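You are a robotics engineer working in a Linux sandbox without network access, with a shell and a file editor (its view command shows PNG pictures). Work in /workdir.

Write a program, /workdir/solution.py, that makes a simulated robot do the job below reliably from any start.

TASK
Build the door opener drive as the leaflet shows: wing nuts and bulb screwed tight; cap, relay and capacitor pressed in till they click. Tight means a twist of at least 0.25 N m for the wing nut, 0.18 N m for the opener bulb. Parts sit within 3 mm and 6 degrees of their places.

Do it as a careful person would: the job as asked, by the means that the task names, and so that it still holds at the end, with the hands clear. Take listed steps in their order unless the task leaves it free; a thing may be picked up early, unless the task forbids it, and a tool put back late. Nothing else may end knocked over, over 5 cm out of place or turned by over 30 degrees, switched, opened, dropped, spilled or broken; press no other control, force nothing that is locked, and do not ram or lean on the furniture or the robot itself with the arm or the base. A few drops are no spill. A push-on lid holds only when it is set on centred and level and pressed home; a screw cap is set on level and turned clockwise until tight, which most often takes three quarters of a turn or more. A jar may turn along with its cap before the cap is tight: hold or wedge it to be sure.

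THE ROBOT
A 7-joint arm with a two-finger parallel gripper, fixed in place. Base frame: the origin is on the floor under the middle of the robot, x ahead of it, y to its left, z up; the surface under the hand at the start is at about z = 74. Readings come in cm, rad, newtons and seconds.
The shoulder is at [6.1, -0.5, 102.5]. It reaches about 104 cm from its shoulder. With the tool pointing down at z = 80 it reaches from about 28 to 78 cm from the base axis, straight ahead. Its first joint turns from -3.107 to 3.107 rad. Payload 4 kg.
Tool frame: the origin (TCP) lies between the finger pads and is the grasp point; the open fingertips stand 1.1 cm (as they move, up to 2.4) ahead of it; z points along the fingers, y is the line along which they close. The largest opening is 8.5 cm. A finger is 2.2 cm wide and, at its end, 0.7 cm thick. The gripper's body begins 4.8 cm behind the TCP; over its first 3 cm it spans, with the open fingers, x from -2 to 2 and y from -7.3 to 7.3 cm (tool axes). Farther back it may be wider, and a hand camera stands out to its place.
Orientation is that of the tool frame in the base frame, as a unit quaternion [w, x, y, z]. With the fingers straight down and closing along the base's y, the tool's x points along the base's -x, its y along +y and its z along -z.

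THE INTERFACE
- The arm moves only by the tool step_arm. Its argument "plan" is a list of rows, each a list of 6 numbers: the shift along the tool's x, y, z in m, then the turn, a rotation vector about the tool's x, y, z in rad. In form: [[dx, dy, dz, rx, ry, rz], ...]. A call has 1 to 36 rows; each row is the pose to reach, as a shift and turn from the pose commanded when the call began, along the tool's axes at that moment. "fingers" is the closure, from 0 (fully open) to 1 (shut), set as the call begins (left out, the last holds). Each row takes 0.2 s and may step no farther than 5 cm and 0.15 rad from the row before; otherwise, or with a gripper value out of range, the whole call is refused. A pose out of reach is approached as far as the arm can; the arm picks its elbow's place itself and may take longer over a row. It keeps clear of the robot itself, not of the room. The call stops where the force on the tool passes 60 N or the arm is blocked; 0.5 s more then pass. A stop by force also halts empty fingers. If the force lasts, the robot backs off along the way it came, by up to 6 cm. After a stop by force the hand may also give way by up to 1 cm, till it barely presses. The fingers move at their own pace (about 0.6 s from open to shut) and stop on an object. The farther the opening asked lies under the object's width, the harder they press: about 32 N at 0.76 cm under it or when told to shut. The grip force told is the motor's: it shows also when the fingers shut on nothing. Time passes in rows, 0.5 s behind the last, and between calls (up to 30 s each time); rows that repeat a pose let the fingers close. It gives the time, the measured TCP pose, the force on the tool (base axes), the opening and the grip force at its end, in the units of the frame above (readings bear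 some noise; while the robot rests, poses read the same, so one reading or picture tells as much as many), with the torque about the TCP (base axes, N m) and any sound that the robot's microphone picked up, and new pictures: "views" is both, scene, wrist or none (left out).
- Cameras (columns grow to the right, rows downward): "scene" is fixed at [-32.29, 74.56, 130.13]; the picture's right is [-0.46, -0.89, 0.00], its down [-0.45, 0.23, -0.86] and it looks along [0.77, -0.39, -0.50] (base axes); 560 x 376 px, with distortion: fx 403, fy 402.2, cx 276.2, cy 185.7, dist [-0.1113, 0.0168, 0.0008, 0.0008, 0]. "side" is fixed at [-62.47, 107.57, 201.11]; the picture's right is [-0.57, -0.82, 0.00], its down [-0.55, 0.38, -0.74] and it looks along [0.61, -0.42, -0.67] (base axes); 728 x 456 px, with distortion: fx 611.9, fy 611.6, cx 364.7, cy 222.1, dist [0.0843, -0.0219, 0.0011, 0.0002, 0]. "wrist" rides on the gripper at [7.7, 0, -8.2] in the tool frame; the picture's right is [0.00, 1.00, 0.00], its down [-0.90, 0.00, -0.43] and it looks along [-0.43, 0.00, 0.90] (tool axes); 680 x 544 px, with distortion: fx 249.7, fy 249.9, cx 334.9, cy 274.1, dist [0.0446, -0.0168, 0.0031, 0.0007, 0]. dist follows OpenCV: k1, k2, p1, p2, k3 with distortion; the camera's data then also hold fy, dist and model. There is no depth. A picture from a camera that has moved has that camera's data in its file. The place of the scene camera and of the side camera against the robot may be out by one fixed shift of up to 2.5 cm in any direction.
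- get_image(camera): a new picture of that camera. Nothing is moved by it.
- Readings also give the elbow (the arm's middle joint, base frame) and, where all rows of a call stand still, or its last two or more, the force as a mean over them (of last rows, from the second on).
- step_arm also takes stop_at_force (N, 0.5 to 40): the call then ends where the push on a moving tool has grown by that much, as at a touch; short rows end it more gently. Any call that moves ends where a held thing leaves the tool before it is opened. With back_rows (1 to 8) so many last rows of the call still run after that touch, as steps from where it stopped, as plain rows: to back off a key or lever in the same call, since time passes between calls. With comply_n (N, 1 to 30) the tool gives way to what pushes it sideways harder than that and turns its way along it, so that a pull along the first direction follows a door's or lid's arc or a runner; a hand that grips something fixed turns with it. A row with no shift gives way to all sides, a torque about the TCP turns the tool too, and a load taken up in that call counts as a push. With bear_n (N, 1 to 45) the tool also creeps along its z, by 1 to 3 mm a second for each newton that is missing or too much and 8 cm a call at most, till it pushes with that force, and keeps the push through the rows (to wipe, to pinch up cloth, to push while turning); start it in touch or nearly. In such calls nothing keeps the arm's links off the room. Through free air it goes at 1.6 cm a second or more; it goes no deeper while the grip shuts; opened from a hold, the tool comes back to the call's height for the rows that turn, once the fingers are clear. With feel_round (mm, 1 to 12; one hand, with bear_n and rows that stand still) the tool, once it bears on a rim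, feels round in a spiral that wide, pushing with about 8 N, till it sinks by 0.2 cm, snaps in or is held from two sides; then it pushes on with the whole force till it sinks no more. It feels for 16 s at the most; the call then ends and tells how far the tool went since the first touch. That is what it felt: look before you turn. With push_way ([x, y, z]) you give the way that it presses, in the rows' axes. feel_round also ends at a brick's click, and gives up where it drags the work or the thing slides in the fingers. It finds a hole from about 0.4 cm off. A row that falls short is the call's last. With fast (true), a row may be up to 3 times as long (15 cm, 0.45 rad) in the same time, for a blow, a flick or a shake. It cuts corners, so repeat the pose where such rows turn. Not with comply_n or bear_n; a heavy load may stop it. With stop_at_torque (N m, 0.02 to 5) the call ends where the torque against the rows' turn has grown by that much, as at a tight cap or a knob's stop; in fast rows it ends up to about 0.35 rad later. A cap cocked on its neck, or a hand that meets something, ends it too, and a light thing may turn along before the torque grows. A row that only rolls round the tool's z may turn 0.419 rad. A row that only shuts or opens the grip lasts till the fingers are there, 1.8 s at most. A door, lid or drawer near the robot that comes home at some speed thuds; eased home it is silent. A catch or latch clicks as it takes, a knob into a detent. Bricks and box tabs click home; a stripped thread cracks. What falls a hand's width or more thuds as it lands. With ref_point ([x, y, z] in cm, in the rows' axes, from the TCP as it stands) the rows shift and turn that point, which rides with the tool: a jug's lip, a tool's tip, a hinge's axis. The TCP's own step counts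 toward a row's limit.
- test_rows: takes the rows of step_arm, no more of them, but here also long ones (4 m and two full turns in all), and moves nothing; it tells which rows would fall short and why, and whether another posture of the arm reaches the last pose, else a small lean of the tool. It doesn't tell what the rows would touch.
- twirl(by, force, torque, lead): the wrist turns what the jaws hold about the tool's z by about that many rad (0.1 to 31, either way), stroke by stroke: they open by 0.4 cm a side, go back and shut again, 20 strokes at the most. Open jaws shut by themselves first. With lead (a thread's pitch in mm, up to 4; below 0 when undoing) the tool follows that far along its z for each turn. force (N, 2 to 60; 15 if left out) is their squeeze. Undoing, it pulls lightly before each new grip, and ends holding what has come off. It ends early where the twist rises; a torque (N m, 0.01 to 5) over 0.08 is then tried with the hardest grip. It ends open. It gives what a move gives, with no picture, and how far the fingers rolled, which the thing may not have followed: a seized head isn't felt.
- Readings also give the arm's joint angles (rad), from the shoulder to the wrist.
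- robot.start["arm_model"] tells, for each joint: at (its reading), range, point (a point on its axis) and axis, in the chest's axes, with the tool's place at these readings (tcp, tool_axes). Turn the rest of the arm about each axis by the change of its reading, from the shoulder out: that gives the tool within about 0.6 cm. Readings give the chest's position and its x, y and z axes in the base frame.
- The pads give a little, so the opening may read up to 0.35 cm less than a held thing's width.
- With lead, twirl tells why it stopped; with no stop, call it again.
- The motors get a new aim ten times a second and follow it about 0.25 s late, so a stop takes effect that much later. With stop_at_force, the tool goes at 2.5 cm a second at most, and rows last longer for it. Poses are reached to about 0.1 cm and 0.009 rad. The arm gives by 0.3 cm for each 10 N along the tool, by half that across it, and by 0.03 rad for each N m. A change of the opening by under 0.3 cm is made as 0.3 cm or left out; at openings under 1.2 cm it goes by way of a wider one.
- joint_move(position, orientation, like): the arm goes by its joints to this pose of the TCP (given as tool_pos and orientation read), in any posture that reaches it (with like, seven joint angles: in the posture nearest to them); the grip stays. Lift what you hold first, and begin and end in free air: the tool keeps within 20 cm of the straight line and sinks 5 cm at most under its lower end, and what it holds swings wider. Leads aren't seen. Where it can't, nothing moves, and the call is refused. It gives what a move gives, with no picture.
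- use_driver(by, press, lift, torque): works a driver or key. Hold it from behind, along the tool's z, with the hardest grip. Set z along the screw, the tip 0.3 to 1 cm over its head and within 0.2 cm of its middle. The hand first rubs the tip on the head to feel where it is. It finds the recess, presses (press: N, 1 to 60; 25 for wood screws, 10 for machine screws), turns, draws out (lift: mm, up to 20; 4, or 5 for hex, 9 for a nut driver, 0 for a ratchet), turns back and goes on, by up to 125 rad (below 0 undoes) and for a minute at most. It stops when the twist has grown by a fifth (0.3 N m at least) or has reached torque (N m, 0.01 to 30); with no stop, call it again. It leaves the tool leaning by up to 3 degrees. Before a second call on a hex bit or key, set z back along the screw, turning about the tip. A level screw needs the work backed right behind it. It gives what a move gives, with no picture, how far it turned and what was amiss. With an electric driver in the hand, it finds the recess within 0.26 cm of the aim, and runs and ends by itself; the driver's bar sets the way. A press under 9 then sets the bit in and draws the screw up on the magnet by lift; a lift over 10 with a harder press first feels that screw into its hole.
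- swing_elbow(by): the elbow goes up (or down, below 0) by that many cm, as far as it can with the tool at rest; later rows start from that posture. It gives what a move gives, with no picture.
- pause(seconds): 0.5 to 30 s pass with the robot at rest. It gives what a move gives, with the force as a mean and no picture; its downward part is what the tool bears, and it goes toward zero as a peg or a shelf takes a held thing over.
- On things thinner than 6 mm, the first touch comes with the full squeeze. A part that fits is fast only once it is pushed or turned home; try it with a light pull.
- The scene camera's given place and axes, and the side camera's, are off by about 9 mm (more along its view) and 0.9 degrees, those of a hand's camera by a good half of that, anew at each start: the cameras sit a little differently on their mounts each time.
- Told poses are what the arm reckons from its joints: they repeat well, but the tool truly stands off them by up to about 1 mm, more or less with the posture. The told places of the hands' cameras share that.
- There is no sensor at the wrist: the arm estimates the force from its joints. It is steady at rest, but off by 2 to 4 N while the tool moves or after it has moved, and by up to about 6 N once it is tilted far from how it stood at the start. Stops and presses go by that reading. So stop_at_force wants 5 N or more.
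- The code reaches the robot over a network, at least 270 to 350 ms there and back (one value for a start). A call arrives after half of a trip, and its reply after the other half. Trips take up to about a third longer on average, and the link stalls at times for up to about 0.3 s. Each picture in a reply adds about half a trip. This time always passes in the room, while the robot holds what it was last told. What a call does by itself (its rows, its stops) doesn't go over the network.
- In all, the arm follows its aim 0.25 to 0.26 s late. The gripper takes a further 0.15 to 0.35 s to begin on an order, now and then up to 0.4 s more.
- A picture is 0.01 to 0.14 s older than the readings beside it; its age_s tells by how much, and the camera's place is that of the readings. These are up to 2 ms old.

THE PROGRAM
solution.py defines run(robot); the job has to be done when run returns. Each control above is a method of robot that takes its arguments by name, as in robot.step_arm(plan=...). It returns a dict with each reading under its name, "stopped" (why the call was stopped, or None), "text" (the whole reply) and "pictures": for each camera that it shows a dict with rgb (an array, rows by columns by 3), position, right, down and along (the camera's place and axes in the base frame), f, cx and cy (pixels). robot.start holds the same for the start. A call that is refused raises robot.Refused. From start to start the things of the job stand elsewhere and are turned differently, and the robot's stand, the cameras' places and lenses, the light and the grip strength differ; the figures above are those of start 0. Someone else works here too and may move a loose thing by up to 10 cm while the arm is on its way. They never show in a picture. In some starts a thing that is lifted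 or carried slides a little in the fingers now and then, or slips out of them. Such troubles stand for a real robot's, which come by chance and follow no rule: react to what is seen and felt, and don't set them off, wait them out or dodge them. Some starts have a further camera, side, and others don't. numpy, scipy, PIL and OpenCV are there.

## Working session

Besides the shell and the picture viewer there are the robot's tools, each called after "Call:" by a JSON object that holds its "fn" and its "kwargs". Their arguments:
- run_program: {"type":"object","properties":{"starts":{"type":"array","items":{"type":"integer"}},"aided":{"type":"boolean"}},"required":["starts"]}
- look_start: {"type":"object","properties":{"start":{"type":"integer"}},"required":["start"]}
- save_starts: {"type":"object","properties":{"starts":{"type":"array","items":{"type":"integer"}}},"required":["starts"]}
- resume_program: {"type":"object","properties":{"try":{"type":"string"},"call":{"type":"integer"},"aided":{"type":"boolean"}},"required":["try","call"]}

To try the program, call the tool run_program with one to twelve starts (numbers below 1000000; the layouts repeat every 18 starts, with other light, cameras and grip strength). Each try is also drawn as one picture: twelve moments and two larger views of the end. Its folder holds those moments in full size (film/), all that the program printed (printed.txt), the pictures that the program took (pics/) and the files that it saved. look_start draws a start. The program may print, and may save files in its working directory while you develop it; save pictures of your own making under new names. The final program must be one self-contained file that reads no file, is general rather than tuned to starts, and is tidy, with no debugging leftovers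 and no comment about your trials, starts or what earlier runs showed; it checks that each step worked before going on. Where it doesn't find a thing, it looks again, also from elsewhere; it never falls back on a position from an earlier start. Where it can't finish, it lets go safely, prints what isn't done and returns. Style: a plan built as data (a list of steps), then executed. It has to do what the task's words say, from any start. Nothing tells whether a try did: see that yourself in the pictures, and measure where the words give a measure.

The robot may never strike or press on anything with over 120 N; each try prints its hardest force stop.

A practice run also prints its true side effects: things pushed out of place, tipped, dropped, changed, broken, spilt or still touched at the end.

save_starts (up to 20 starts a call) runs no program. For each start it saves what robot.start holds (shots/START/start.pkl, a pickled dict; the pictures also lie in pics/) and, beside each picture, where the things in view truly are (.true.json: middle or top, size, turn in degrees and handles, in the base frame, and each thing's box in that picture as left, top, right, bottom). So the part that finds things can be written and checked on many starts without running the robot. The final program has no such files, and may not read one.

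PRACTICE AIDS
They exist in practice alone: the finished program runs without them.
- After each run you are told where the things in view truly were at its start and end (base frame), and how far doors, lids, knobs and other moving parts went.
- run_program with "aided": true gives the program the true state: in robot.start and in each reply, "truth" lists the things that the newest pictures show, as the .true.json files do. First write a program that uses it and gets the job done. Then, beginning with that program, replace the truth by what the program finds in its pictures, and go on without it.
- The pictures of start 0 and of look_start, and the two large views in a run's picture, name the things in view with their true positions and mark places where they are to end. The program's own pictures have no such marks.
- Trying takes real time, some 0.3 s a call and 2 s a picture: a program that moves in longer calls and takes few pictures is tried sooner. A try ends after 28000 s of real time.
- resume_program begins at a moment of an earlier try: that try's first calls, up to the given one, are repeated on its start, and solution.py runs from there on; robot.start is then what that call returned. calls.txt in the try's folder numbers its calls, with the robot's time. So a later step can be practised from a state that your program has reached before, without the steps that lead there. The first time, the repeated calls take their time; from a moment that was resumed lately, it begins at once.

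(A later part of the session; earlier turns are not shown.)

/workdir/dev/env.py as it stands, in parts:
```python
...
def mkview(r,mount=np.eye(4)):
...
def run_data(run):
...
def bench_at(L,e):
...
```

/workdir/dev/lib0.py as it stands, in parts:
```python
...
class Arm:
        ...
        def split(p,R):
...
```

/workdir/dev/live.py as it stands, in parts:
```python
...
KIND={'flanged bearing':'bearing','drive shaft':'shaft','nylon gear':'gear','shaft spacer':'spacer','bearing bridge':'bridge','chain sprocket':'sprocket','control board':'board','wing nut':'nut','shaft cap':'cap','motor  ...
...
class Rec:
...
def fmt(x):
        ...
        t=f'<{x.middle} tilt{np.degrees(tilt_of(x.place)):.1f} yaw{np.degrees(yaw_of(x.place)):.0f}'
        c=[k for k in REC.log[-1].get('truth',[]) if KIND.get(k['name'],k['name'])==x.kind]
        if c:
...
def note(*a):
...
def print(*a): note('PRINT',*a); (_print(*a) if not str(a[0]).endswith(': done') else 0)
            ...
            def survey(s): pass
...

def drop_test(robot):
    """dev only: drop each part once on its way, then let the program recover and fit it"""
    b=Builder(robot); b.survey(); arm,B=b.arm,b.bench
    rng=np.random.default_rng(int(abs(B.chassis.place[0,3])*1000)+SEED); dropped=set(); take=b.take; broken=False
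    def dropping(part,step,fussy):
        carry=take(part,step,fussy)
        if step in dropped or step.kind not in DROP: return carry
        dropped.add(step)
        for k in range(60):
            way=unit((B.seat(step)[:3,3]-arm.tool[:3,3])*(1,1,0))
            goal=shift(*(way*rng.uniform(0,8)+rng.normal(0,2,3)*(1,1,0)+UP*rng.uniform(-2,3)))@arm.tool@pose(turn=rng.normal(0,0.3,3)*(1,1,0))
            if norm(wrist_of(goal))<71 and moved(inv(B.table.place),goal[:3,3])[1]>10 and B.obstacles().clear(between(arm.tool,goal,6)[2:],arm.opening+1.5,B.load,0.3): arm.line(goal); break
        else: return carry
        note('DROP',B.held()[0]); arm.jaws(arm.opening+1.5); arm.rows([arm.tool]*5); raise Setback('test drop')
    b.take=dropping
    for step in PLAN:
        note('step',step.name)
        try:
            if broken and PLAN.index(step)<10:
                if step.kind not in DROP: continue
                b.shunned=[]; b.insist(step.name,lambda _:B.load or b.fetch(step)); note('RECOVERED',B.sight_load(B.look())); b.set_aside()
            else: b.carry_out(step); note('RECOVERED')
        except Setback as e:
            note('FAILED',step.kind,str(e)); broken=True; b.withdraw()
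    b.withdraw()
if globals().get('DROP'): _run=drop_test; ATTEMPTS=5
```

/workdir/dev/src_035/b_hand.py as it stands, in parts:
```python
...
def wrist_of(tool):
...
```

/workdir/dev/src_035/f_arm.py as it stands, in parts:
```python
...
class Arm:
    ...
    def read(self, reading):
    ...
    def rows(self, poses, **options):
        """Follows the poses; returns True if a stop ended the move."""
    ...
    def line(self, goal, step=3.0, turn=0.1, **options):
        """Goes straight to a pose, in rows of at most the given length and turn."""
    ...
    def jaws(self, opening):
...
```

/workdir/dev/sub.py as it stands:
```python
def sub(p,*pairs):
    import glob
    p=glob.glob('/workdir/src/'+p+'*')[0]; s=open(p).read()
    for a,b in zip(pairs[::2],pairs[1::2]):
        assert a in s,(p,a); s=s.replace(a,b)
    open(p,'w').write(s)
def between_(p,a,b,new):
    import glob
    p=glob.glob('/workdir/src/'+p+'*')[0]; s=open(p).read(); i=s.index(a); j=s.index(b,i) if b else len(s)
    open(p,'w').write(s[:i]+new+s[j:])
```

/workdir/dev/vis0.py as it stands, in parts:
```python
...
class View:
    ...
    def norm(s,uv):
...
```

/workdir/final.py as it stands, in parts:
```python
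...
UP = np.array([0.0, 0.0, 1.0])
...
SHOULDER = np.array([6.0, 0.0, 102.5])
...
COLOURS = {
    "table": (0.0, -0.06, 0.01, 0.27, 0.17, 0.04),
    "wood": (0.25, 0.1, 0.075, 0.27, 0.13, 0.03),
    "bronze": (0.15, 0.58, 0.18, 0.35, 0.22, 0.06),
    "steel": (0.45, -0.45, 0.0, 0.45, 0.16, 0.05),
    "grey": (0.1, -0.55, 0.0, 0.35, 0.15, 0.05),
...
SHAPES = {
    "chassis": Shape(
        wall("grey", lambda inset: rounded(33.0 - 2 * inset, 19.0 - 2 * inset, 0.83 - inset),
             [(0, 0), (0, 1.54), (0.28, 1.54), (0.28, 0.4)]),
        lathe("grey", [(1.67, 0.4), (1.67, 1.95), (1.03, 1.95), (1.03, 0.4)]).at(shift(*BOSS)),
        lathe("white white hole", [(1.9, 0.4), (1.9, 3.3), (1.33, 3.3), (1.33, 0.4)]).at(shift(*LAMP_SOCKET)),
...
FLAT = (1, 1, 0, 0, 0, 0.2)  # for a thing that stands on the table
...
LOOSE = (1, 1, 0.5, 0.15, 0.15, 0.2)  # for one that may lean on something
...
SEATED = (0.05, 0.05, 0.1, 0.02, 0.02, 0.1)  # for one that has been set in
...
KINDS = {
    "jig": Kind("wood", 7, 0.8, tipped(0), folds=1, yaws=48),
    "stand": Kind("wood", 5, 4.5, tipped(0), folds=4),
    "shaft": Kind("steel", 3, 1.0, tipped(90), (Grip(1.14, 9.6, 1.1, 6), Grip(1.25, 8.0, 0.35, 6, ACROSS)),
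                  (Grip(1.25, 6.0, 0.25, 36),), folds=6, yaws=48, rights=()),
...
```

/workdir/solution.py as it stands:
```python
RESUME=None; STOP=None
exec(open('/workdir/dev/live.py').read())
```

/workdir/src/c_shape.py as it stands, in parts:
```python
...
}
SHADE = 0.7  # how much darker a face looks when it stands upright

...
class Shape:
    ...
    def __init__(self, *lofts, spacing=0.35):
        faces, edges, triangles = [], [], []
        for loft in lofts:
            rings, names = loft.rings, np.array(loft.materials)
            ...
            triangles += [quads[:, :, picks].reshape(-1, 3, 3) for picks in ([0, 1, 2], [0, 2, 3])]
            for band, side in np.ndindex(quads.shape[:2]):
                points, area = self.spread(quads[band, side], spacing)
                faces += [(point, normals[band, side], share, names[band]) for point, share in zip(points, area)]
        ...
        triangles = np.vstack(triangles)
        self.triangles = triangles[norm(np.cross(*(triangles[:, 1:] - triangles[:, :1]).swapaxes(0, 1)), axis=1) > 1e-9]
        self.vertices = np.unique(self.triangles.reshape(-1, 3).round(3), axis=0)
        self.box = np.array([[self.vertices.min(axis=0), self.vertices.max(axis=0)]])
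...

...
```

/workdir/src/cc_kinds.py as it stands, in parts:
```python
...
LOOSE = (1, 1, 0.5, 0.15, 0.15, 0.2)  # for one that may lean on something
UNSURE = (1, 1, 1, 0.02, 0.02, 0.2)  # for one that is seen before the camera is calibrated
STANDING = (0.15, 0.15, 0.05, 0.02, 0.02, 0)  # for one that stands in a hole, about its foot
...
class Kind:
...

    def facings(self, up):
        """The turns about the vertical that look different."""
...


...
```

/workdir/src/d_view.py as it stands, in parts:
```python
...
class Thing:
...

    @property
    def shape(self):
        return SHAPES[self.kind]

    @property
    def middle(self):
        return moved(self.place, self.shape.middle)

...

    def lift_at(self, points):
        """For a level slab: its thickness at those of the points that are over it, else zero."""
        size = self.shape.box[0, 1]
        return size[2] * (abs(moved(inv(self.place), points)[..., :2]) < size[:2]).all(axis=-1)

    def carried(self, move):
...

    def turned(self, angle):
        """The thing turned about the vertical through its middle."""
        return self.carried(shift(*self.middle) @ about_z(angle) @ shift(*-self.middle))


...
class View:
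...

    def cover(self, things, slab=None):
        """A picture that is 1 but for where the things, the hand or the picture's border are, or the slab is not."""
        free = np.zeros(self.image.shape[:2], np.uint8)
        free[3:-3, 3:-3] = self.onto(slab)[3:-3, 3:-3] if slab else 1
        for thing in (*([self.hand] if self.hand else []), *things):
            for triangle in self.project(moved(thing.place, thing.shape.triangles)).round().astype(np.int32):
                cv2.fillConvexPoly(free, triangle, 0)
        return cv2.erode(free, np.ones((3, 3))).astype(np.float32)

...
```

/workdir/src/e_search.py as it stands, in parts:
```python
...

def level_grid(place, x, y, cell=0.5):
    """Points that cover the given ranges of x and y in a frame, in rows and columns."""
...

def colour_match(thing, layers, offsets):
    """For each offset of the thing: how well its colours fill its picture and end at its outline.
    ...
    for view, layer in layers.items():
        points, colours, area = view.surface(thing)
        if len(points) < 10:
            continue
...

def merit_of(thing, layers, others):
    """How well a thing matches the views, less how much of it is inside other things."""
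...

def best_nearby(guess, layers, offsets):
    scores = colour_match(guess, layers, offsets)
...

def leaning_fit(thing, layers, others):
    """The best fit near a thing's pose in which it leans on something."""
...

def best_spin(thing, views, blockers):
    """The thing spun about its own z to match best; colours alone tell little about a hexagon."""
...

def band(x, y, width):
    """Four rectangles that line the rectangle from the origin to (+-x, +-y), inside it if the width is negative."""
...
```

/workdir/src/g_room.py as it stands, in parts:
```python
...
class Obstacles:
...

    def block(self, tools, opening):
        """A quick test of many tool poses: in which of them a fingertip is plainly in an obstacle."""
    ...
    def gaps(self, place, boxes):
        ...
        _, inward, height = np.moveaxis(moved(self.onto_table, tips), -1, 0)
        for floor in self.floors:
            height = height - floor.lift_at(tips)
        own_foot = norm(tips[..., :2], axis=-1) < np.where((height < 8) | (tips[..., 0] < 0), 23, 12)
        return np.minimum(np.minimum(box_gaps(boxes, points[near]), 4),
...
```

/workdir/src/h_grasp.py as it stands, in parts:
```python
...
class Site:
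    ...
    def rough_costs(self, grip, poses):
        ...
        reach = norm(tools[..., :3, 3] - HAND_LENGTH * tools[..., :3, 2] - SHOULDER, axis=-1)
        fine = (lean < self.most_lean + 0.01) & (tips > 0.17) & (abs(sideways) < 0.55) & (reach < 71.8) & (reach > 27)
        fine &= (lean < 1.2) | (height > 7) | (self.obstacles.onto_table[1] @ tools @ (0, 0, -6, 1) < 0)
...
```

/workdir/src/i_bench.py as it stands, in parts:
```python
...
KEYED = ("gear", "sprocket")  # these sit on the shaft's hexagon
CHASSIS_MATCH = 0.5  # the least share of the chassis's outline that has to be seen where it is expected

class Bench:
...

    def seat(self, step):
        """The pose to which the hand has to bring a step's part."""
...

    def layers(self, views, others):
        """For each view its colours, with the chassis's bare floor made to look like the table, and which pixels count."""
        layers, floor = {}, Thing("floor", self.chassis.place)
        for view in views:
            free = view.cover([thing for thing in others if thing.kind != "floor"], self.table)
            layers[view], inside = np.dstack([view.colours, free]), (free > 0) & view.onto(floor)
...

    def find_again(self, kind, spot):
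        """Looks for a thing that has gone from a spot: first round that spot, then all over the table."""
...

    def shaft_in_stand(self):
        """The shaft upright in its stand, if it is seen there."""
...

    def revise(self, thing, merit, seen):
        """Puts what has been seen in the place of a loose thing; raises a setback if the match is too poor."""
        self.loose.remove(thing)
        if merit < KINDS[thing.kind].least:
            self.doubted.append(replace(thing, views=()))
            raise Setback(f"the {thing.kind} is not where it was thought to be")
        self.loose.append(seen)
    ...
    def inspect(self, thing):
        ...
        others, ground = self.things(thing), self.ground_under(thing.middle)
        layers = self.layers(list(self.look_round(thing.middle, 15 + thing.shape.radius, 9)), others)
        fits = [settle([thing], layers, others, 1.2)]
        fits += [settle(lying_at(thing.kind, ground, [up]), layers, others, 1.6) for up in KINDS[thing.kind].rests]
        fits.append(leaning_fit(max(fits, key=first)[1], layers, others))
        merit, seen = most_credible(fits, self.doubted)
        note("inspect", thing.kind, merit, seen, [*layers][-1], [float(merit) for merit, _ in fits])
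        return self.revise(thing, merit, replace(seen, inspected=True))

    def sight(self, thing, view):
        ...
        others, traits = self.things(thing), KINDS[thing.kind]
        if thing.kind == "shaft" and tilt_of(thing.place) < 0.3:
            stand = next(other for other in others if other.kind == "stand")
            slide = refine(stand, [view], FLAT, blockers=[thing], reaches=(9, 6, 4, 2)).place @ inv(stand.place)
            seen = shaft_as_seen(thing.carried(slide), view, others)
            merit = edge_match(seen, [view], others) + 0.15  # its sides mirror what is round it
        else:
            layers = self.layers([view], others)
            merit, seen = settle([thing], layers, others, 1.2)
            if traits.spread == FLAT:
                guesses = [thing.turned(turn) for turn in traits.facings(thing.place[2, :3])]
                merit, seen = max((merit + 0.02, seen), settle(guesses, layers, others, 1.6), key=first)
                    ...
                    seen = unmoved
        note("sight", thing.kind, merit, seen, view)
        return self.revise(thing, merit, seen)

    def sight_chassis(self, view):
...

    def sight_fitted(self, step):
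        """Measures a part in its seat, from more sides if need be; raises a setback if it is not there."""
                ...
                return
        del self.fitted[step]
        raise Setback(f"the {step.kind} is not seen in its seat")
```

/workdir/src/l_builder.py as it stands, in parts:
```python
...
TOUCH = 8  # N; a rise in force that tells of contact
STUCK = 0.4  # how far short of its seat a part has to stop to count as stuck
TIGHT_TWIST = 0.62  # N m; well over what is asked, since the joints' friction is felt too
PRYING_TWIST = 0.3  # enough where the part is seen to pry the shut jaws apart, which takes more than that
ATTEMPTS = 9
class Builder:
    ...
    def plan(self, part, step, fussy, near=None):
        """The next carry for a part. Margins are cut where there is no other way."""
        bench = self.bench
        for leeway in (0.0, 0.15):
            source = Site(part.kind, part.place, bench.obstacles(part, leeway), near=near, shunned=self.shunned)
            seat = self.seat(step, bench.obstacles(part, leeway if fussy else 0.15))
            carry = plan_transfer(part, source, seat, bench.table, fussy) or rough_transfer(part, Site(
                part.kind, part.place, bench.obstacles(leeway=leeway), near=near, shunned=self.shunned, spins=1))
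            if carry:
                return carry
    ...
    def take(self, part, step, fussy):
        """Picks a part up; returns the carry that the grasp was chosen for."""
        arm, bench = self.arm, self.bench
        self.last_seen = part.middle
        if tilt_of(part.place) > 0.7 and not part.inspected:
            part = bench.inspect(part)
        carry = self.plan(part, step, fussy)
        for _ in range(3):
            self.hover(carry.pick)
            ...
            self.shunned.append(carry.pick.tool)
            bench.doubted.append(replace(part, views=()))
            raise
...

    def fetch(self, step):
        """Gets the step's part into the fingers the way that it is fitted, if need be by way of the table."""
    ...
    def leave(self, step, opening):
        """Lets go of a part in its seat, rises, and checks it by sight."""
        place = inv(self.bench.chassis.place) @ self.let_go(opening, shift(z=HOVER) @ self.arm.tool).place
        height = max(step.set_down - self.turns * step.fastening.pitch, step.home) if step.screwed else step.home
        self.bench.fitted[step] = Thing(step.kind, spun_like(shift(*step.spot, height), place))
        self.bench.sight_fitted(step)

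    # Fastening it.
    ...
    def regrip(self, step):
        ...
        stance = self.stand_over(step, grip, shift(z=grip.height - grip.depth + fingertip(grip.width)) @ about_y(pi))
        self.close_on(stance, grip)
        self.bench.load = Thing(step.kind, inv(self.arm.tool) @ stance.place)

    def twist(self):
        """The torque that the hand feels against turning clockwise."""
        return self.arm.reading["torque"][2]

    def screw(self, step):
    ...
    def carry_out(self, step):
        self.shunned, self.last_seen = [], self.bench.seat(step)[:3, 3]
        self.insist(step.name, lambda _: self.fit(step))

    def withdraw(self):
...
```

```bash
cd /workdir; cat > /tmp/e.py <<'EOF'
exec(open('/workdir/dev/sub.py').read())
sub('h_','''        fine = (lean < self.most_lean + 0.01) & (tips > 0.17)''','''        tips -= self.obstacles.lift_at(tools[..., :3, 3])
        fine = (lean < self.most_lean + 0.01) & (tips > 0.17)''')
sub('g_','''        for floor in self.floors:
            height = height - floor.lift_at(tips)
''','''        height -= self.lift_at(tips)
''','''    def block(self, tools''','''    def lift_at(self, points):
        """How much higher than the table the ground is under some points."""
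        return sum(floor.lift_at(points) for floor in self.floors)

    def block(self, tools''')
sub('c_s','''        faces, edges, triangles = [], [], []
''','''        faces, edges, triangles, paints = [], [], [], []
''','''            for band, side in np.ndindex(quads.shape[:2]):
''','''            paints += [np.repeat(names, quads.shape[1])] * 2
            for band, side in np.ndindex(quads.shape[:2]):
''','''        self.triangles = triangles[norm(np.cross(*(triangles[:, 1:] - triangles[:, :1]).swapaxes(0, 1)), axis=1) > 1e-9]
''','''        proper = norm(np.cross(*(triangles[:, 1:] - triangles[:, :1]).swapaxes(0, 1)), axis=1) > 1e-9
        self.triangles, self.paints = triangles[proper], np.concatenate(paints)[proper]
''','''SHADE = 0.7''','''ALIKE = {"bronze": ["wood"], "yellow": ["wood"], "white": ["paper", "steel"], "steel": ["paper", "white", "grey"]}
SHADE = 0.7''')
sub('cc_','''UNSURE = ''','''FREE = (1, 1, 1, 0.2, 0.2, 0.2)  # for one that may lie any way
UNSURE = ''','''    def facings(self, up):''','''    @property
    def look_alikes(self):
        """The materials that may be taken for its own."""
        return [self.material, "hole", *ALIKE.get(self.material, [])]

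    def facings(self, up):''')
sub('d_','''    def turned(self, angle):
        """The thing turned about the vertical through its middle."""
        return self.carried(shift(*self.middle) @ about_z(angle) @ shift(*-self.middle))
''','''    def turned(self, angle, axis=UP):
        """The thing turned about an axis through its middle."""
        return self.carried(pose(self.middle, angle * axis) @ shift(*-self.middle))
''','''    def cover(self, things, slab=None):
        """A picture that is 1 but for where the things, the hand or the picture's border are, or the slab is not."""
''','''    def cover(self, things, slab=None, materials=tuple(COLOURS)):
        """A picture that is 1 but for its border, the hand, the things' faces of some materials, and round a slab."""
''','''            for triangle in self.project(moved(thing.place, thing.shape.triangles)).round().astype(np.int32):
''','''            triangles = thing.shape.triangles[np.isin(thing.shape.paints, materials) | (thing is self.hand)]
            for triangle in self.project(moved(thing.place, triangles)).round().astype(np.int32):
''')
sub('e_','''def level_grid(''','''def cube(reach, step):
    """Offsets on a cubic grid."""
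    return np.vstack([square(reach, step) + z * UP for z in np.unique(square(reach, step)[:, 0])])


def level_grid(''','''def colour_match(thing, layers, offsets):''','''def colour_match(thing, layers, offsets, blockers=()):''',
'''        points, colours, area = view.surface(thing)
        if len(points) < 10:''','''        points, colours, area = view.surface(thing, blockers)
        if len(points) < 10:''')
between_('e_','def merit_of(','def best_nearby','''def looks_of(thing, layers, blockers):
    """How well a thing's colours and outline match the views."""
    return (colour_match(thing, layers, np.zeros((1, 3)), blockers)[0] + edge_match(thing, layers, blockers)) / 2


def merit_of(thing, layers, others):
    """How well a thing matches the views, less how much of it is inside other things."""
    solid = cKDTree(np.vstack([moved(other.place, other.shape.cloud) for other in others]))
    cloud = moved(thing.place, thing.shape.cloud)
    clash = solid.query(cloud[cloud[:, 2] > thing.bottom + 0.35], distance_upper_bound=0.3)[0] < 0.3
    unusual = thing.place[2, :3] @ KINDS[thing.kind].rests[0] < 0.95
    return looks_of(thing, layers, others) - max(clash.mean() - 0.05, 0) - 0.03 * unusual


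''')
between_('e_','def leaning_fit(','def best_spin','''def leaning_fit(thing, layers, others, judge=merit_of):
    """The best fit near a thing's pose in which it leans on something."""
    fits = []
    for guess in [thing, *(thing.turned(0.25, heading(yaw_of(thing.place) + side)) for side in circle(4))]:
        guess = guess.carried(shift(z=thing.bottom - guess.bottom))
        guess = refine(guess, layers, LOOSE, blockers=others, reaches=(9, 6, 4, 3, 2, 1.5))
        fits.append((judge(guess, layers, others) - 0.05, guess))
    return max(fits, key=first)


def any_way(kind, middle):
    """A kind of thing with its middle at a point, turned in all ways that differ much."""
    upright, folds = Thing(kind, shift(*middle - SHAPES[kind].middle)), KINDS[kind].folds
    spins = circle(12)[:12 // folds] if folds in (1, 2, 4) else [0]
    return [upright.turned(spin).turned(tilt, heading(side)) for tilt in np.linspace(0, pi, 11)
            for side in circle(max(round(20 * sin(tilt)), 1)) for spin in spins]


def free_fit(kind, middle, layers, others, tries=6):
    """The best fit round a point for a thing that may lie any way, as it does on others or against them."""
    reach, axes, fits = 0.8 + 0.3 * SHAPES[kind].radius, np.vstack([0 * UP, np.eye(3), -np.eye(3)]), []
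    guesses = any_way(kind, middle)
    middle = max((best_nearby(guess, layers, cube(reach, reach / 3)) for guess in guesses[::len(guesses) // 40]),
                 key=first)[1].middle
    scored = [best_nearby(guess, layers, cube(reach / 3, reach / 3)) for guess in any_way(kind, middle)]
    for _ in range(tries):
        start = thing = max(scored, key=first)[1]
        scored = [fit for fit in scored if norm(turn_of(inv(start.place) @ fit[1].place)) > 0.6]
        for fineness in (1, 1, 2, 4):
            turned, step = (thing.turned(0.16 / fineness, axis) for axis in axes), reach / 5 / fineness
            _, thing = max((best_nearby(guess, layers, cube(step, step)) for guess in turned), key=first)
        if KINDS[kind].folds in (3, 6):
            thing = best_spin(thing, layers, others)
        thing = refine(thing, layers, FREE, blockers=others, reaches=(6, 4, 3, 2, 1.5))
        fits.append((merit_of(thing, layers, others) - 0.07, replace(thing, views=tuple(layers))))
    return max(fits, key=first)


''')
sub('e_','''def band(x, y''','''def search_aloft(kind, layers, others, grid, count=3):
    """Matches for a kind of thing that lies any way at some height over a level grid, with their merits."""
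    traits, fits = KINDS[kind], []
    spots = [spot for height in np.arange(1.0, 12, 1.3)
             for spot in likely_spots(traits.material, traits.size, grid + height * UP, layers, count)]
    while spots and len(fits) < count and max([0, *map(first, fits)]) < traits.least + 0.1:
        spot = max(spots, key=first)[1]
        spots = [other for other in spots if norm((other[1] - spot) * (1, 1, 0.5)) > 3]
        near = best_views(list(layers), spot, others) or list(layers)[:3]
        fits.append(free_fit(kind, spot, {view: layers[view] for view in near}, others))
    return fits


def band(x, y''')
sub('i_','''    def layers(self, views, others):
        """For each view its colours, with the chassis's bare floor made to look like the table, and which pixels count."""
''','''    def layers(self, views, others, materials=tuple(COLOURS)):
        """For each view its colours, with the chassis's bare floor made to look like the table.

        A fourth channel tells which pixels count: not those of the other things' faces that have the given materials.
        """
''','''if thing.kind != "floor"], self.table)''','''if thing.kind != "floor"], self.table, materials)''')
between_('i_','    def find_again(','    def shaft_in_stand','''    def find_again(self, step, spot):
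        """Looks for a step's part that has gone from a spot: round that spot, then all over the table."""
        kind, traits, ground = step.kind, KINDS[step.kind], self.ground_under(spot)
        if kind == "shaft":
            with suppress(Setback):
                return self.shaft_in_stand()
        if norm((spot - self.seat(step)[:3, 3])[:2]) < 12:
            with suppress(Setback):
                return self.find_at_seat(step)
        views, grid = list(self.look_round(ground, 30)), level_grid(shift(*ground), (-18, 18), (-18, 18))
        for stations in ([], CLOSE_VIEWS, OVERVIEWS, FURTHER_VIEWS):
            views, others = views + self.tour(stations), self.things()
            fits = search(kind, self.layers(views, others), others, self.ground_under(grid))
            if most_credible(fits, self.doubted)[0] < traits.least + 0.05:
                over_chassis = level_grid(self.chassis.place, (-20, 20), (-13, 13))
                fits += search_aloft(kind, self.layers(views, others, traits.look_alikes), others, over_chassis)
            merit, thing = most_credible(fits, self.doubted)
            note("find", kind, merit, thing, [float(merit) for merit, _ in fits])
            if merit > 0.7 * traits.least:
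                self.loose.append(thing)
                with suppress(Setback):
                    return self.inspect(thing)
            grid = self.table_top()
        raise Setback(f"the {kind} cannot be found")

    def find_at_seat(self, step):
        """Looks for a step's part in its seat, where it then counts as set in, and caught above it."""
        seat, others = self.seat(step), self.things()
        layers = self.layers(list(self.look_round(Thing(step.kind, seat).middle, 20, 11)), [])
        guesses = [Thing(step.kind, seat @ shift(z=height - step.set_down) @ about_z(spin))
                   for height in np.arange(step.home, step.entry + 0.3, 0.3)
                   for spin in (KINDS[step.kind].facings(UP) if step.screwed else [0])]
        thing = max(guesses, key=lambda guess: looks_of(guess, layers, others))
        level = refine(thing, layers, SEATED, blockers=others)
        fits = [(looks_of(level, layers, others), level), leaning_fit(thing, layers, others, looks_of)]
        merit, thing = most_credible(fits, self.doubted)
        note("find", "at seat", merit, thing, [*layers][-1], [float(merit) for merit, _ in fits], (inv(seat) @ thing.place)[:3, 3])
        if merit < SEAT_MATCH:
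            raise Setback(f"the {step.kind} is not at its seat")
        if thing is level and thing.place[2, 3] < seat[2, 3] + STUCK:
            self.record(step, thing, (inv(self.chassis.place) @ thing.place)[2, 3] if step.screwed else step.home)
        else:
            self.loose.append(replace(thing, inspected=True))

''')
sub('i_','''    def sight_fitted(self, step):''','''    def record(self, step, part, height):
        """Takes a step's part to be in its seat at some height, and checks that by sight."""
        self.fitted[step] = Thing(step.kind, spun_like(shift(*step.spot, height), inv(self.chassis.place) @ part.place))
        self.sight_fitted(step)

    def doubt(self, thing):
        self.doubted.append(replace(thing, views=()))

    def unfit(self, step):
        """Takes a step's part to be lost, though it was thought to be in its seat."""
        self.doubt(self.fitted.pop(step).carried(self.chassis.place))

    def sight_fitted(self, step):''','''        del self.fitted[step]
''','''        self.unfit(step)
''','''            self.doubted.append(replace(thing, views=()))
            raise''','''            self.doubt(thing)
            raise''',
'''    def revise(self, thing, merit, seen):''','''    def revise(self, thing, merit, seen, strictness=1.0):''',
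'''        if merit < KINDS[thing.kind].least:
            self.doubt(thing)''','''        if merit < strictness * KINDS[thing.kind].least:
            self.doubt(thing)''',
'''        layers = self.layers(list(self.look_round(thing.middle, 15 + thing.shape.radius, 9)), others)
        fits = [settle([thing], layers, others, 1.2)]
        fits += [settle(lying_at(thing.kind, ground, [up]), layers, others, 1.6) for up in KINDS[thing.kind].rests]
        fits.append(leaning_fit(max(fits, key=first)[1], layers, others))
''','''        traits, views = KINDS[thing.kind], list(self.look_round(thing.middle, 15 + thing.shape.radius, 9))
        layers = self.layers(views, others, traits.look_alikes if self.is_aloft(thing) else tuple(COLOURS))
        fits = [settle([thing], layers, others, 1.2)]
        fits += [settle(lying_at(thing.kind, ground, [up]), layers, others, 1.6) for up in traits.rests]
        fits.append(leaning_fit(max(fits, key=first)[1], layers, others))
        if most_credible(fits, self.doubted)[0] < traits.least + 0.15:
            fits.append(free_fit(thing.kind, thing.middle, self.layers(views, others, traits.look_alikes), others))
''',
'''        return self.revise(thing, merit, replace(seen, inspected=True))''','''        return self.revise(thing, merit, replace(seen, inspected=True), 0.85)''',
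'''        if thing.kind == "shaft" and tilt_of(thing.place) < 0.3:
            stand = next(other for other in others if other.kind == "stand")
            slide = refine(stand, [view], FLAT, blockers=[thing], reaches=(9, 6, 4, 2)).place @ inv(stand.place)
            seen = shaft_as_seen(thing.carried(slide), view, others)
            merit = edge_match(seen, [view], others) + 0.15  # its sides mirror what is round it
        else:
            layers = self.layers([view], others)
''','''        if thing.kind == "shaft" and tilt_of(thing.place) < 0.3:
            seen = thing
            for stand in (other for other in others if other.kind == "stand" and distance(other.place, thing.place) < 2):
                found = refine(stand, [view], FLAT, blockers=[thing], reaches=(9, 6, 4, 2))
                seen = thing.carried(found.place @ inv(stand.place))
            seen = shaft_as_seen(seen, view, others)
            merit = edge_match(seen, [view], others) + 0.15  # its sides mirror what is round it
        else:
            layers = self.layers([view], [] if self.is_aloft(thing) else others)
''',
'''        note("sight", thing.kind, merit, seen, view)
        return self.revise(thing, merit, seen)
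''','''        note("sight", thing.kind, merit, seen, view)
        return self.revise(thing, merit, seen, 0.6 if thing.inspected and norm(seen.middle - thing.middle) < 0.4 else 1)
''',
'''    def layers(self, views, others, materials''','''    def is_aloft(self, thing):
        return thing.bottom > self.ground_under(thing.middle)[2] + 1.2

    def layers(self, views, others, materials''',
'''CHASSIS_MATCH = 0.5''','''STUCK = 0.4  # how far short of its seat a part has to stop to count as stuck
SEAT_MATCH = 0.45  # the least merit with which a lost part is believed to be at its seat
CHASSIS_MATCH = 0.5''')
sub('l_','''STUCK = 0.4  # how far short of its seat a part has to stop to count as stuck
''','','''            bench.doubted.append(replace(part, views=()))''','''            bench.doubt(part)''',
'''        bench = self.bench
        parts = [thing for thing in bench.loose if thing.kind == step.kind]
        if len(parts) < sum(other.kind == step.kind and other not in bench.fitted for other in PLAN):
            with suppress(*[Setback] if parts else []):
                parts = [bench.find_again(step.kind, self.last_seen)]
        part = min(parts, key=lambda thing: norm(thing.middle - SHOULDER))
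''','''        bench = self.bench
        part = min(bench.spare(step), key=lambda thing: (not thing.inspected, norm(thing.middle - SHOULDER)))
''',
'''    def fetch(self, step):''','''    def account_for(self, step):
        """Looks for a part of the step's kind if one has been lost; a second one will do while it cannot be found."""
        bench = self.bench
        if len(bench.spare(step)) < sum(other.kind == step.kind and other not in bench.fitted for other in PLAN):
            with suppress(*[Setback] if bench.spare(step) else []):
                bench.find_again(step, self.last_seen)

    def fetch(self, step):''',
'''        place = inv(self.bench.chassis.place) @ self.let_go(opening, shift(z=HOVER) @ self.arm.tool).place
        height = max(step.set_down - self.turns * step.fastening.pitch, step.home) if step.screwed else step.home
        self.bench.fitted[step] = Thing(step.kind, spun_like(shift(*step.spot, height), place))
        self.bench.sight_fitted(step)
''','''        part = self.let_go(opening, shift(z=HOVER) @ self.arm.tool)
        height = max(step.set_down - self.turns * step.fastening.pitch, step.home) if step.screwed else step.home
        self.bench.record(step, part, height)
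''',
'''        self.close_on(stance, grip)
        self.bench.load = Thing(step.kind, inv(self.arm.tool) @ stance.place)
''','''        try:
            self.close_on(stance, grip)
        except Setback:
            self.bench.unfit(step)
            raise
        self.bench.load = Thing(step.kind, inv(self.arm.tool) @ stance.place)
''',
'''        arm, bench = self.arm, self.bench
        if step not in bench.fitted:
            if not bench.load:
''','''        arm, bench = self.arm, self.bench
        if step not in bench.fitted and not bench.load:
            self.account_for(step)
        if step not in bench.fitted:
            if not bench.load:
''',
'''        self.shunned, self.last_seen = [], self.bench.seat(step)[:3, 3]
''','''        self.shunned, self.last_seen = [], self.bench.seat(step)[:3, 3]
        self.arm.clicked, self.turns = False, 0.0
''')
sub('i_','''    def seat(self, step):''','''    def spare(self, step):
        """The loose parts that a step may use."""
        return [thing for thing in self.loose if thing.kind == step.kind]

    def seat(self, step):''')

s=open('/workdir/dev/live.py').read()
s=s[:s.index('def drop_test')]+'''def drop_test(robot):
    """dev only: drop parts on their way, then let the program recover and fit them"""
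    b=Builder(robot); b.survey(); arm,B=b.arm,b.bench
    rng=np.random.default_rng(int(abs(B.chassis.place[0,3])*1000)+SEED); dropped=collections.Counter(); take=b.take; broken=False
    def dropping(part,step,fussy):
        carry=take(part,step,fussy)
        if dropped[step]>=TIMES or step.kind not in DROP or not carry.to_seat: return carry
        dropped[step]+=1; mode=rng.choice(MODES)
        if mode=='hover':
            b.aim(step); off=rng.choice([0.2,0.6,1.2,2.0])
            for k in range(30):
                goal=shift(*(off*heading(rng.uniform(0,7))+UP*rng.uniform(0,1.5)))@arm.tool
                if B.obstacles().clear([goal],arm.opening+1.0,B.load,0): arm.line(goal); break
        else:
          for k in range(60):
            way=unit((B.seat(step)[:3,3]-arm.tool[:3,3])*(1,1,0))
            goal=shift(*(way*rng.uniform(0,8)+rng.normal(0,2,3)*(1,1,0)+UP*rng.uniform(-2,3)))@arm.tool@pose(turn=rng.normal(0,0.3,3)*(1,1,0))
            if norm(wrist_of(goal))<71 and moved(inv(B.table.place),goal[:3,3])[1]>10 and B.obstacles().clear(between(arm.tool,goal,6)[2:],arm.opening+1.5,B.load,0.3): arm.line(goal); break
          else: return carry
        note('DROP',str(mode),(inv(B.seat(step))@B.held()[0].place)[:3,3]); arm.jaws(arm.opening+1.0); arm.rows([arm.tool]*5); raise Setback('test drop')
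    b.take=dropping
    for step in PLAN:
        if PLAN.index(step)<10 and (broken or not any(s.kind in DROP for s in PLAN[PLAN.index(step):10])): continue
        if PLAN.index(step)>=10 and step.kind not in DROP: continue
        note('step',step.name)
        try: b.carry_out(step); note('RECOVERED',*[f"true{np.round(moved(inv(B.seat(step)),k['centre'])-SHAPES[step.kind].middle,1)}t{k['tilt']}" for k in REC.log[-1].get('truth',[]) if KIND.get(k['name'])==step.kind and norm((B.seat(step)[:3,3]-k['centre'])[:2])<3])
        except Setback as e:
            note('FAILED',step.kind,str(e)); broken=True; b.withdraw()
    b.withdraw()
import collections
if globals().get('DROP'):
    _run=drop_test; ATTEMPTS=TIMES+4
if globals().get('TEST'): exec(open('/workdir/dev/'+TEST).read())
'''
s=s.replace("REC.log[-1].get('truth',[]) if KIND.get(k['name'],k['name'])==x.kind]","REC.log[-1].get('truth',[]) if KIND.get(k['name'],k['name'])==x.kind]")
open('/workdir/dev/live.py','w').write(s)
EOF
python /tmp/e.py && python dev/build.py | cut -c1-300
cat > /tmp/t.py <<'EOF'
exec(open('/workdir/dev/env.py').read())
# free fit on logged inspections
for run in sys.argv[1:]:
  L,E=run_data(run); seen=set()
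  for e in E:
    if e['tag']!='inspect': continue
    kind=e['things'][0][0]; key=(kind,tuple((e['things'][0][1][:3,3]/2).round()))
    if key in seen: continue
    seen.add(key)
    B,v,T=bench_at(L,e); B.loose=[t for t in B.loose if not(t.kind==kind and norm(t.middle-T[0].middle)<4)]
    V=[mkview(L[e['pic']-k],B.mount) for k in (2,1,0)]
    for w in V: B.balance(w)
    t0=time.time(); others=B.things(); layers=B.layers(V,others,KINDS[kind].look_alikes)
    m,t=free_fit(kind,T[0].middle+(0.8,-0.7,1.0),layers,others)
    print(kind,e['text'].split()[2],'now',round(merit_of(T[0],B.layers(V,others),others),2),'free',round(m,2),t.middle-T[0].middle,np.degrees([tilt_of(T[0].place),tilt_of(t.place),np.arccos(t.place[:3,2]@T[0].place[:3,2])]).round(),f'{time.time()-t0:.0f}s',flush=True)
EOF
timeout 550 python /tmp/t.py 034_start11 035_start30 035_start29
```

```text
used once: []
lines 2197 long: [(403, 124), (407, 121), (410, 123), (431, 125), (436, 125), (437, 137), (737, 121), (822, 123), (877, 121), (937, 122), (985, 121), (1004, 123), (1020, 131), (1032, 127), (1187, 130), (1231, 122), (1266, 121), (1460, 129), (1505, 124), (1556, 124), (1605, 124), (1640, 121), (1732, 
bearing 0.71 now 0.71 free 0.64 [-0.004  0.002 -0.041] [72. 72.  0.] 2s
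bearing 0.73 now 0.73 free 0.66 [-0.017  0.01  -0.038] [72. 71.  1.] 2s
shaft 0.75 now 0.75 free 0.66 [ 0.009 -0.004 -0.   ] [90. 90.  0.] 3s
shaft 0.74 now 0.74 free 0.68 [ 0.014  0.001 -0.026] [90. 90.  0.] 3s
gear 0.83 now 0.83 free 0.77 [ 0.011 -0.022 -0.063] [0. 1. 1.] 3s
gear 0.65 now 0.7 free 0.72 [-0.036 -0.007  0.018] [175.   4. 178.] 3s
spacer 0.59 now 0.59 free 0.5 [ 0.01  -0.014 -0.036] [0. 1. 1.] 3s
bridge 0.78 now 0.81 free 0.75 [-0.001  0.001  0.001] [0. 0. 0.] 6s
nut 0.75 now 0.75 free 0.69 [-0.001  0.005 -0.02 ] [121. 121.   1.] 5s
nut 0.68 now 0.69 free 0.64 [ 0.007 -0.021 -0.084] [121. 121.   1.] 5s
nut 0.40 now 0.4 free 0.64 [-0.193  0.163 -0.35 ] [  0. 121. 121.] 6s
nut 0.37 now 0.42 free 0.32 [0.257 0.102 0.189] [131. 129.  43.] 5s
nut 0.69 now 0.74 free 0.67 [-0.    -0.003 -0.001] [1. 1. 0.] 5s
bearing 0.76 now 0.76 free 0.69 [-0.006  0.014 -0.024] [72. 71.  1.] 2s
sprocket 0.61 now 0.66 free 0.59 [-0.004 -0.002 -0.004] [1. 1. 0.] 3s
cap 0.70 now 0.7 free 0.68 [ 0.004  0.007 -0.104] [180. 180.   0.] 3s
cap 0.72 now 0.72 free 0.67 [ 0.013 -0.004 -0.105] [90. 90.  1.] 2s
board 0.88 now 0.88 free 0.81 [-0.    -0.     0.001] [95. 95.  0.] 10s
board 0.91 now 0.91 free 0.84 [-0.     0.    -0.001] [95. 95.  0.] 9s
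board 0.90 now 0.9 free 0.83 [ 0.     0.    -0.001] [95. 95.  0.] 9s
bulb 0.79 now 0.84 free 0.74 [ 0.002  0.002 -0.002] [80. 80.  0.] 3s
bulb 0.82 now 0.87 free 0.76 [-0.    -0.001  0.007] [80. 80.  0.] 3s
capacitor 0.71 now 0.71 free 0.62 [ 0.016  0.025 -0.064] [90. 89.  1.] 3s
capacitor 0.71 now 0.71 free 0.62 [ 0.004  0.006 -0.061] [90. 90.  0.] 3s
relay 0.86 now 0.85 free 0.79 [ 0.011  0.01  -0.043] [0. 1. 1.] 4s
bearing 0.70 now 0.7 free 0.64 [ 0.005  0.002 -0.043] [180. 177.   3.] 3s
bearing 0.77 now 0.76 free 0.7 [-0.006 -0.015  0.036] [90. 89.  1.] 3s
nut 0.75 now 0.76 free 0.7 [ 0.004  0.007 -0.057] [0. 0. 0.] 6s
bearing 0.75 now 0.74 free 0.69 [ 0.005 -0.015  0.069] [72. 71.  2.] 3s
bearing 0.44 now 0.45 free 0.7 [-0.223 -0.159  0.19 ] [ 0. 72. 72.] 3s
sprocket 0.63 now 0.63 free 0.6 [ 0.077 -0.038 -0.126] [0. 1. 1.] 4s
board 0.90 now 0.9 free 0.83 [0. 0. 0.] [95. 95.  0.] 9s
board 0.88 now 0.88 free 0.81 [ 0.     0.    -0.001] [95. 95.  0.] 9s
board 0.85 now 0.85 free 0.78 [-0.001 -0.    -0.002] [96. 96.  0.] 9s
bulb 0.82 now 0.82 free 0.74 [ 0.011  0.008 -0.07 ] [80. 80.  0.] 3s
bulb 0.81 now 0.81 free 0.72 [-0.006  0.008 -0.035] [80. 79.  1.] 3s
capacitor 0.69 now 0.69 free 0.59 [ 0.017  0.013 -0.037] [90. 89.  1.] 3s
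relay 0.80 now 0.8 free 0.74 [ 0.012 -0.     0.031] [0. 1. 1.] 4s
```

```bash
cd /workdir; cat > /tmp/e.py <<'EOF'
exec(open('/workdir/dev/sub.py').read())
sub('i_','''        fits.append(leaning_fit(max(fits, key=first)[1], layers, others))
        if most_credible(fits, self.doubted)[0] < traits.least + 0.15:
            fits.append(free_fit(thing.kind, thing.middle, self.layers(views, others, traits.look_alikes), others))
''','''        fits.append(free_fit(thing.kind, thing.middle, self.layers(views, others, traits.look_alikes), others))
''','leaning_fit(thing, layers, others, looks_of)','leaning_fit(thing, layers, others)')
sub('e_','def leaning_fit(thing, layers, others, judge=merit_of):','def leaning_fit(thing, layers, others):','judge(guess, layers, others) - 0.05','looks_of(guess, layers, others) - 0.05',
'merit_of(thing, layers, others) - 0.07','merit_of(thing, layers, others) - 0.05')
EOF
python /tmp/e.py; cat > solution.py <<'EOF'
RESUME=None; STOP=None; SEED=1; TIMES=1; MODES=['hover']; DROP="bearing shaft gear spacer bridge nut sprocket cap board bulb capacitor relay".split()
exec(open('/workdir/dev/live.py').read())
EOF
```

```text
(no output)
```

Call:
{"fn": "run_program", "kwargs": {"starts": [0,3,4,6], "aided": true}}

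```text
start 0: the program ran to its end; ended at 2141 s after 817 calls; force stops 0; side effects: none; picture: runs/036_start0/film.png
truly, at the start (base frame, cm): flanged bearing middle [27.2, 35.0, 75.0], turned 139.0 degrees; flanged bearing middle [30.5, 53.8, 75.0], turned -141.0 degrees; drive shaft middle [34.3, 62.6, 80.4], turned -45.0 degrees; nylon gear middle [22.2, 48.1, 75.6], turned -57.0 degrees; shaft spacer middle [25.9, 56.7, 74.6], turned -46.0 degrees; bearing bridge middle [20.8, 66.8, 75.3], turned 45.0 degrees; chain sprocket middle [86.0, 23.8, 74.8], turned 173.0 degrees; control board middle [76.5, 38.7, 74.8], turned 48.0 degrees; wing nut middle [73.8, 9.5, 75.0], turned -16.0 degrees; wing nut middle [62.0, 6.1, 75.0], turned -3.0 degrees; shaft cap middle [56.1, 14.5, 74.8], turned 127.0 degrees; motor capacitor middle [38.2, 22.2, 75.7], turned 173.0 degrees; motor relay middle [52.5, 6.6, 75.5], turned 165.0 degrees; opener bulb middle [46.3, 15.0, 75.9], turned -107.0 degrees; opener chassis middle [44.5, 37.5, 78.6], turned -45.0 degrees
truly, at the end (base frame, cm): flanged bearing middle [42.2, 37.3, 75.8], turned 53.0 degrees; flanged bearing middle [30.5, 53.8, 75.0], turned -141.0 degrees; drive shaft middle [40.7, 43.5, 78.7], turned -12.0 degrees; nylon gear middle [22.2, 48.1, 75.6], turned -57.0 degrees; shaft spacer middle [25.9, 56.7, 74.6], turned -46.0 degrees; bearing bridge middle [20.8, 66.8, 75.3], turned 45.0 degrees; chain sprocket middle [86.0, 23.8, 74.8], turned 173.0 degrees; control board middle [49.2, 42.2, 77.9], turned -45.0 degrees; wing nut middle [73.8, 9.5, 75.0], turned -16.0 degrees; wing nut middle [62.0, 6.1, 75.0], turned -3.0 degrees; shaft cap middle [56.1, 14.5, 74.8], turned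 127.0 degrees; motor capacitor middle [48.9, 25.8, 77.5], turned 23.0 degrees; motor relay middle [31.8, 42.0, 76.5], turned -45.0 degrees; opener bulb middle [56.1, 32.3, 79.4], turned 110.0 degrees; opener chassis middle [44.5, 37.5, 78.6], turned -45.0 degrees; leaflet middle [59.6, 65.1, 87.3], turned -61.0 degrees
lower bearing: test drop
shaft: test drop
shaft: the shaft cannot be found
shaft: the shaft cannot be found
shaft: the shaft cannot be found
shaft: the shaft cannot be found
board: test drop
bulb: test drop
capacitor: test drop
relay: test drop
relay: the relay has not clicked
relay: the relay has not clicked
relay: the relay has not clicked
relay: the relay has not clicked
calls 811 pics 201 clock 2140.9 real 1477 MB 524

start 3: the program ran to its end; ended at 2349 s after 852 calls; force stops 0; side effects: none; picture: runs/036_start3/film.png
truly, at the start (base frame, cm): flanged bearing middle [10.7, 46.4, 75.0], turned 59.0 degrees; flanged bearing middle [35.3, 25.3, 75.0], turned 42.0 degrees; drive shaft middle [37.8, 59.1, 80.4], turned -45.0 degrees; nylon gear middle [10.1, 66.5, 75.6], turned -68.0 degrees; shaft spacer middle [29.1, 32.8, 74.6], turned 0.0 degrees; bearing bridge middle [24.6, 62.9, 75.3], turned 50.0 degrees; chain sprocket middle [63.3, -0.8, 74.8], turned -121.0 degrees; control board middle [76.4, -8.9, 74.8], turned -123.0 degrees; wing nut middle [61.8, 13.1, 75.0], turned 38.0 degrees; wing nut middle [74.2, 8.8, 75.0], turned -179.0 degrees; shaft cap middle [78.0, 25.0, 74.8], turned -11.0 degrees; motor capacitor middle [82.1, 36.6, 75.7], turned 87.0 degrees; motor relay middle [75.7, 1.9, 75.5], turned -168.0 degrees; opener bulb middle [43.0, 15.5, 75.9], turned 132.0 degrees; opener chassis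 middle [48.1, 34.0, 78.6], turned -45.0 degrees
truly, at the end (base frame, cm): flanged bearing middle [10.7, 46.4, 75.0], turned 59.0 degrees; flanged bearing middle [45.7, 33.7, 76.8], turned -147.0 degrees; drive shaft middle [48.9, 33.0, 77.9], turned -81.0 degrees; nylon gear middle [10.1, 66.5, 75.6], turned -68.0 degrees; shaft spacer middle [29.1, 32.8, 74.6], turned 0.0 degrees; bearing bridge middle [24.6, 62.9, 75.3], turned 50.0 degrees; chain sprocket middle [64.7, -0.3, 74.8], turned -133.0 degrees; control board middle [52.7, 38.7, 77.9], turned -45.0 degrees; wing nut middle [61.8, 13.1, 75.0], turned 38.0 degrees; wing nut middle [74.2, 8.7, 75.0], turned 178.0 degrees; shaft cap middle [78.0, 25.0, 74.8], turned -11.0 degrees; motor capacitor middle [52.5, 22.2, 77.5], turned -135.0 degrees; motor relay middle [39.0, 35.6, 75.8], turned -126.0 degrees; opener bulb middle [59.6, 28.8, 79.4], turned 166.0 degrees; opener chassis middle [48.1, 34.0, 78.6], turned -45.0 degrees; leaflet middle [66.4, 63.7, 87.3], turned -37.0 degrees
lower bearing: test drop
lower bearing: the bearing is not where it was thought to be
lower bearing: the bearing is not where it was thought to be
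shaft: test drop
shaft: the shaft cannot be found
shaft: the shaft cannot be found
shaft: the shaft cannot be found
shaft: the shaft cannot be found
board: test drop
bulb: test drop
capacitor: test drop
relay: test drop
lder.py", line 317, in carry_out
    self.insist(step.name, lambda _: self.fit(step))
    ~~~~~~~~~~~^^^^^^^^^^^^^^^^^^^^^^^^^^^^^^^^^^^^^
  File "/workdir/src/l_builder.py", line 303, in insist
    return action(attempt)
  File "/workdir/src/l_builder.py", line 317, in <lambda>
    self.insist(step.name, lambda _: self.fit(step))
                                     ~~~~~~~~^^^^^^
  File "/workdir/src/l_builder.py", line 270, in fit
    self.fetch(step)
    ~~~~~~~~~~^^^^^^
  File "/workdir/src/l_builder.py", line 128, in fetch
    carry = self.take(part, step, fussy=not carries)
  File "<string>", line 80, in dropping
  File "/workdir/src/l_builder.py", line 71, in take
    note("carry", carry)
    ~~~~^^^^^^^^^^^^^^^^
  File "<string>", line 42, in note
  File "<string>", line 36, in fmt
  File "<string>", line 35, in <lambda>
AttributeError: 'NoneType' object has no attribute 'tool'

calls 848 pics 226 clock 2348.3 real 1243 MB 522

start 4: the program ran to its end; ended at 2647 s after 922 calls; force stops 0; side effects: none; picture: runs/036_start4/film.png
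truly, at the start (base frame, cm): flanged bearing middle [21.5, 36.9, 75.0], turned -20.0 degrees; flanged bearing middle [7.3, 70.0, 75.0], turned 34.0 degrees; drive shaft middle [30.7, 66.1, 80.4], turned -45.0 degrees; nylon gear middle [13.2, 55.3, 75.6], turned -14.0 degrees; shaft spacer middle [45.6, 58.6, 74.6], turned -84.0 degrees; bearing bridge middle [17.3, 70.4, 75.3], turned 45.0 degrees; chain sprocket middle [57.3, 27.7, 74.8], turned -139.0 degrees; control board middle [63.5, 7.2, 74.8], turned -54.0 degrees; wing nut middle [51.6, 4.6, 75.0], turned 49.0 degrees; wing nut middle [59.4, 19.5, 75.0], turned 137.0 degrees; shaft cap middle [41.2, 17.2, 74.8], turned 87.0 degrees; motor capacitor middle [73.6, 12.9, 75.7], turned -14.0 degrees; motor relay middle [68.3, 16.8, 75.5], turned -135.0 degrees; opener bulb middle [51.2, 14.0, 75.9], turned -62.0 degrees
truly, at the end (base frame, cm): flanged bearing middle [38.2, 40.6, 75.8], turned 170.0 degrees; flanged bearing middle [7.3, 70.0, 75.0], turned 34.0 degrees; drive shaft middle [30.1, 40.2, 75.9], turned -96.0 degrees; nylon gear middle [13.2, 55.3, 75.6], turned -14.0 degrees; shaft spacer middle [45.6, 58.6, 74.6], turned -84.0 degrees; bearing bridge middle [17.3, 70.4, 75.3], turned 45.0 degrees; chain sprocket middle [57.3, 27.7, 74.8], turned -139.0 degrees; control board middle [44.5, 43.2, 77.8], turned -39.0 degrees; wing nut middle [51.6, 4.6, 75.0], turned 49.0 degrees; wing nut middle [59.4, 19.5, 75.0], turned 137.0 degrees; shaft cap middle [41.2, 17.2, 74.8], turned 87.0 degrees; motor capacitor middle [44.5, 28.8, 77.5], turned 40.0 degrees; motor relay middle [1.2, 58.0, 75.4], turned 0.0 degrees; opener bulb middle [51.9, 35.2, 79.4], turned -134.0 degrees
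lower bearing: test drop
shaft: test drop
shaft: the shaft cannot be found
shaft: the shaft cannot be found
shaft: the shaft cannot be found
shaft: the shaft cannot be found
board: test drop
board: the part has slipped out of the fingers
board: there is no way to grasp the board
board: there is no way to grasp the board
board: there is no way to grasp the board
bulb: test drop
bulb: the chassis has been moved
capacitor: the capacitor is not where it was thought to be
capacitor: test drop
relay: test drop
relay: the relay does not go into its seat
relay: the relay does not go into its seat
relay: the relay does not go into its seat
relay: the relay does not go into its seat
calls 916 pics 232 clock 2647.0 real 1394 MB 521

start 6: the program ran to its end; ended at 2135 s after 808 calls; force stops 0; side effects: none; picture: runs/036_start6/film.png
truly, at the start (base frame, cm): flanged bearing middle [20.4, 52.0, 75.0], turned 19.0 degrees; flanged bearing middle [23.1, 58.1, 75.0], turned -53.0 degrees; drive shaft middle [30.7, 66.1, 80.4], turned -45.0 degrees; nylon gear middle [47.0, 56.5, 75.6], turned 68.0 degrees; shaft spacer middle [29.1, 58.6, 74.6], turned -38.0 degrees; bearing bridge middle [17.3, 70.4, 75.3], turned 45.0 degrees; chain sprocket middle [60.0, 45.9, 74.8], turned 107.0 degrees; control board middle [77.7, 10.4, 74.8], turned -169.0 degrees; wing nut middle [81.6, 37.9, 75.0], turned -94.0 degrees; wing nut middle [57.4, 18.5, 75.0], turned -153.0 degrees; shaft cap middle [73.7, 0.1, 74.8], turned -36.0 degrees; motor capacitor middle [42.2, 18.2, 75.7], turned -159.0 degrees; motor relay middle [66.0, 37.4, 75.5], turned 103.0 degrees; opener bulb middle [60.8, 5.9, 75.9], turned -132.0 degrees; opener chassis middle [41.0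, 41.0, 78.6], turned -45.0 degrees
truly, at the end (base frame, cm): flanged bearing middle [38.7, 40.8, 75.8], turned -165.0 degrees; flanged bearing middle [23.1, 58.1, 75.0], turned -53.0 degrees; drive shaft middle [42.1, 35.3, 75.0], turned 55.0 degrees; nylon gear middle [47.0, 56.5, 75.6], turned 68.0 degrees; shaft spacer middle [29.1, 58.6, 74.6], turned -38.0 degrees; bearing bridge middle [17.3, 70.4, 75.3], turned 45.0 degrees; chain sprocket middle [60.0, 45.9, 74.8], turned 107.0 degrees; control board middle [49.6, 7.8, 74.8], turned -45.0 degrees; wing nut middle [81.6, 37.9, 75.0], turned -94.0 degrees; wing nut middle [57.4, 18.5, 75.0], turned -153.0 degrees; shaft cap middle [73.7, 0.1, 74.8], turned -36.0 degrees; motor capacitor middle [45.4, 29.3, 77.5], turned 6.0 degrees; motor relay middle [28.3, 45.6, 76.5], turned 135.0 degrees; opener bulb middle [52.5, 35.9, 79.4], turned -144.0 degrees; opener chassis middle [41.0, 41.0, 78.6], turned -45.0 degrees; leaflet middle [61.6, 68.9, 87.3], turned -55.0 degrees
lower bearing: test drop
shaft: test drop
shaft: the shaft cannot be found
shaft: the shaft cannot be found
shaft: the shaft cannot be found
shaft: the shaft cannot be found
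board: there is no clear way
board: there is no clear way
board: there is no clear way
board: there is no clear way
board: there is no clear way
bulb: test drop
capacitor: test drop
relay: test drop
calls 803 pics 203 clock 2135.0 real 1118 MB 529
```

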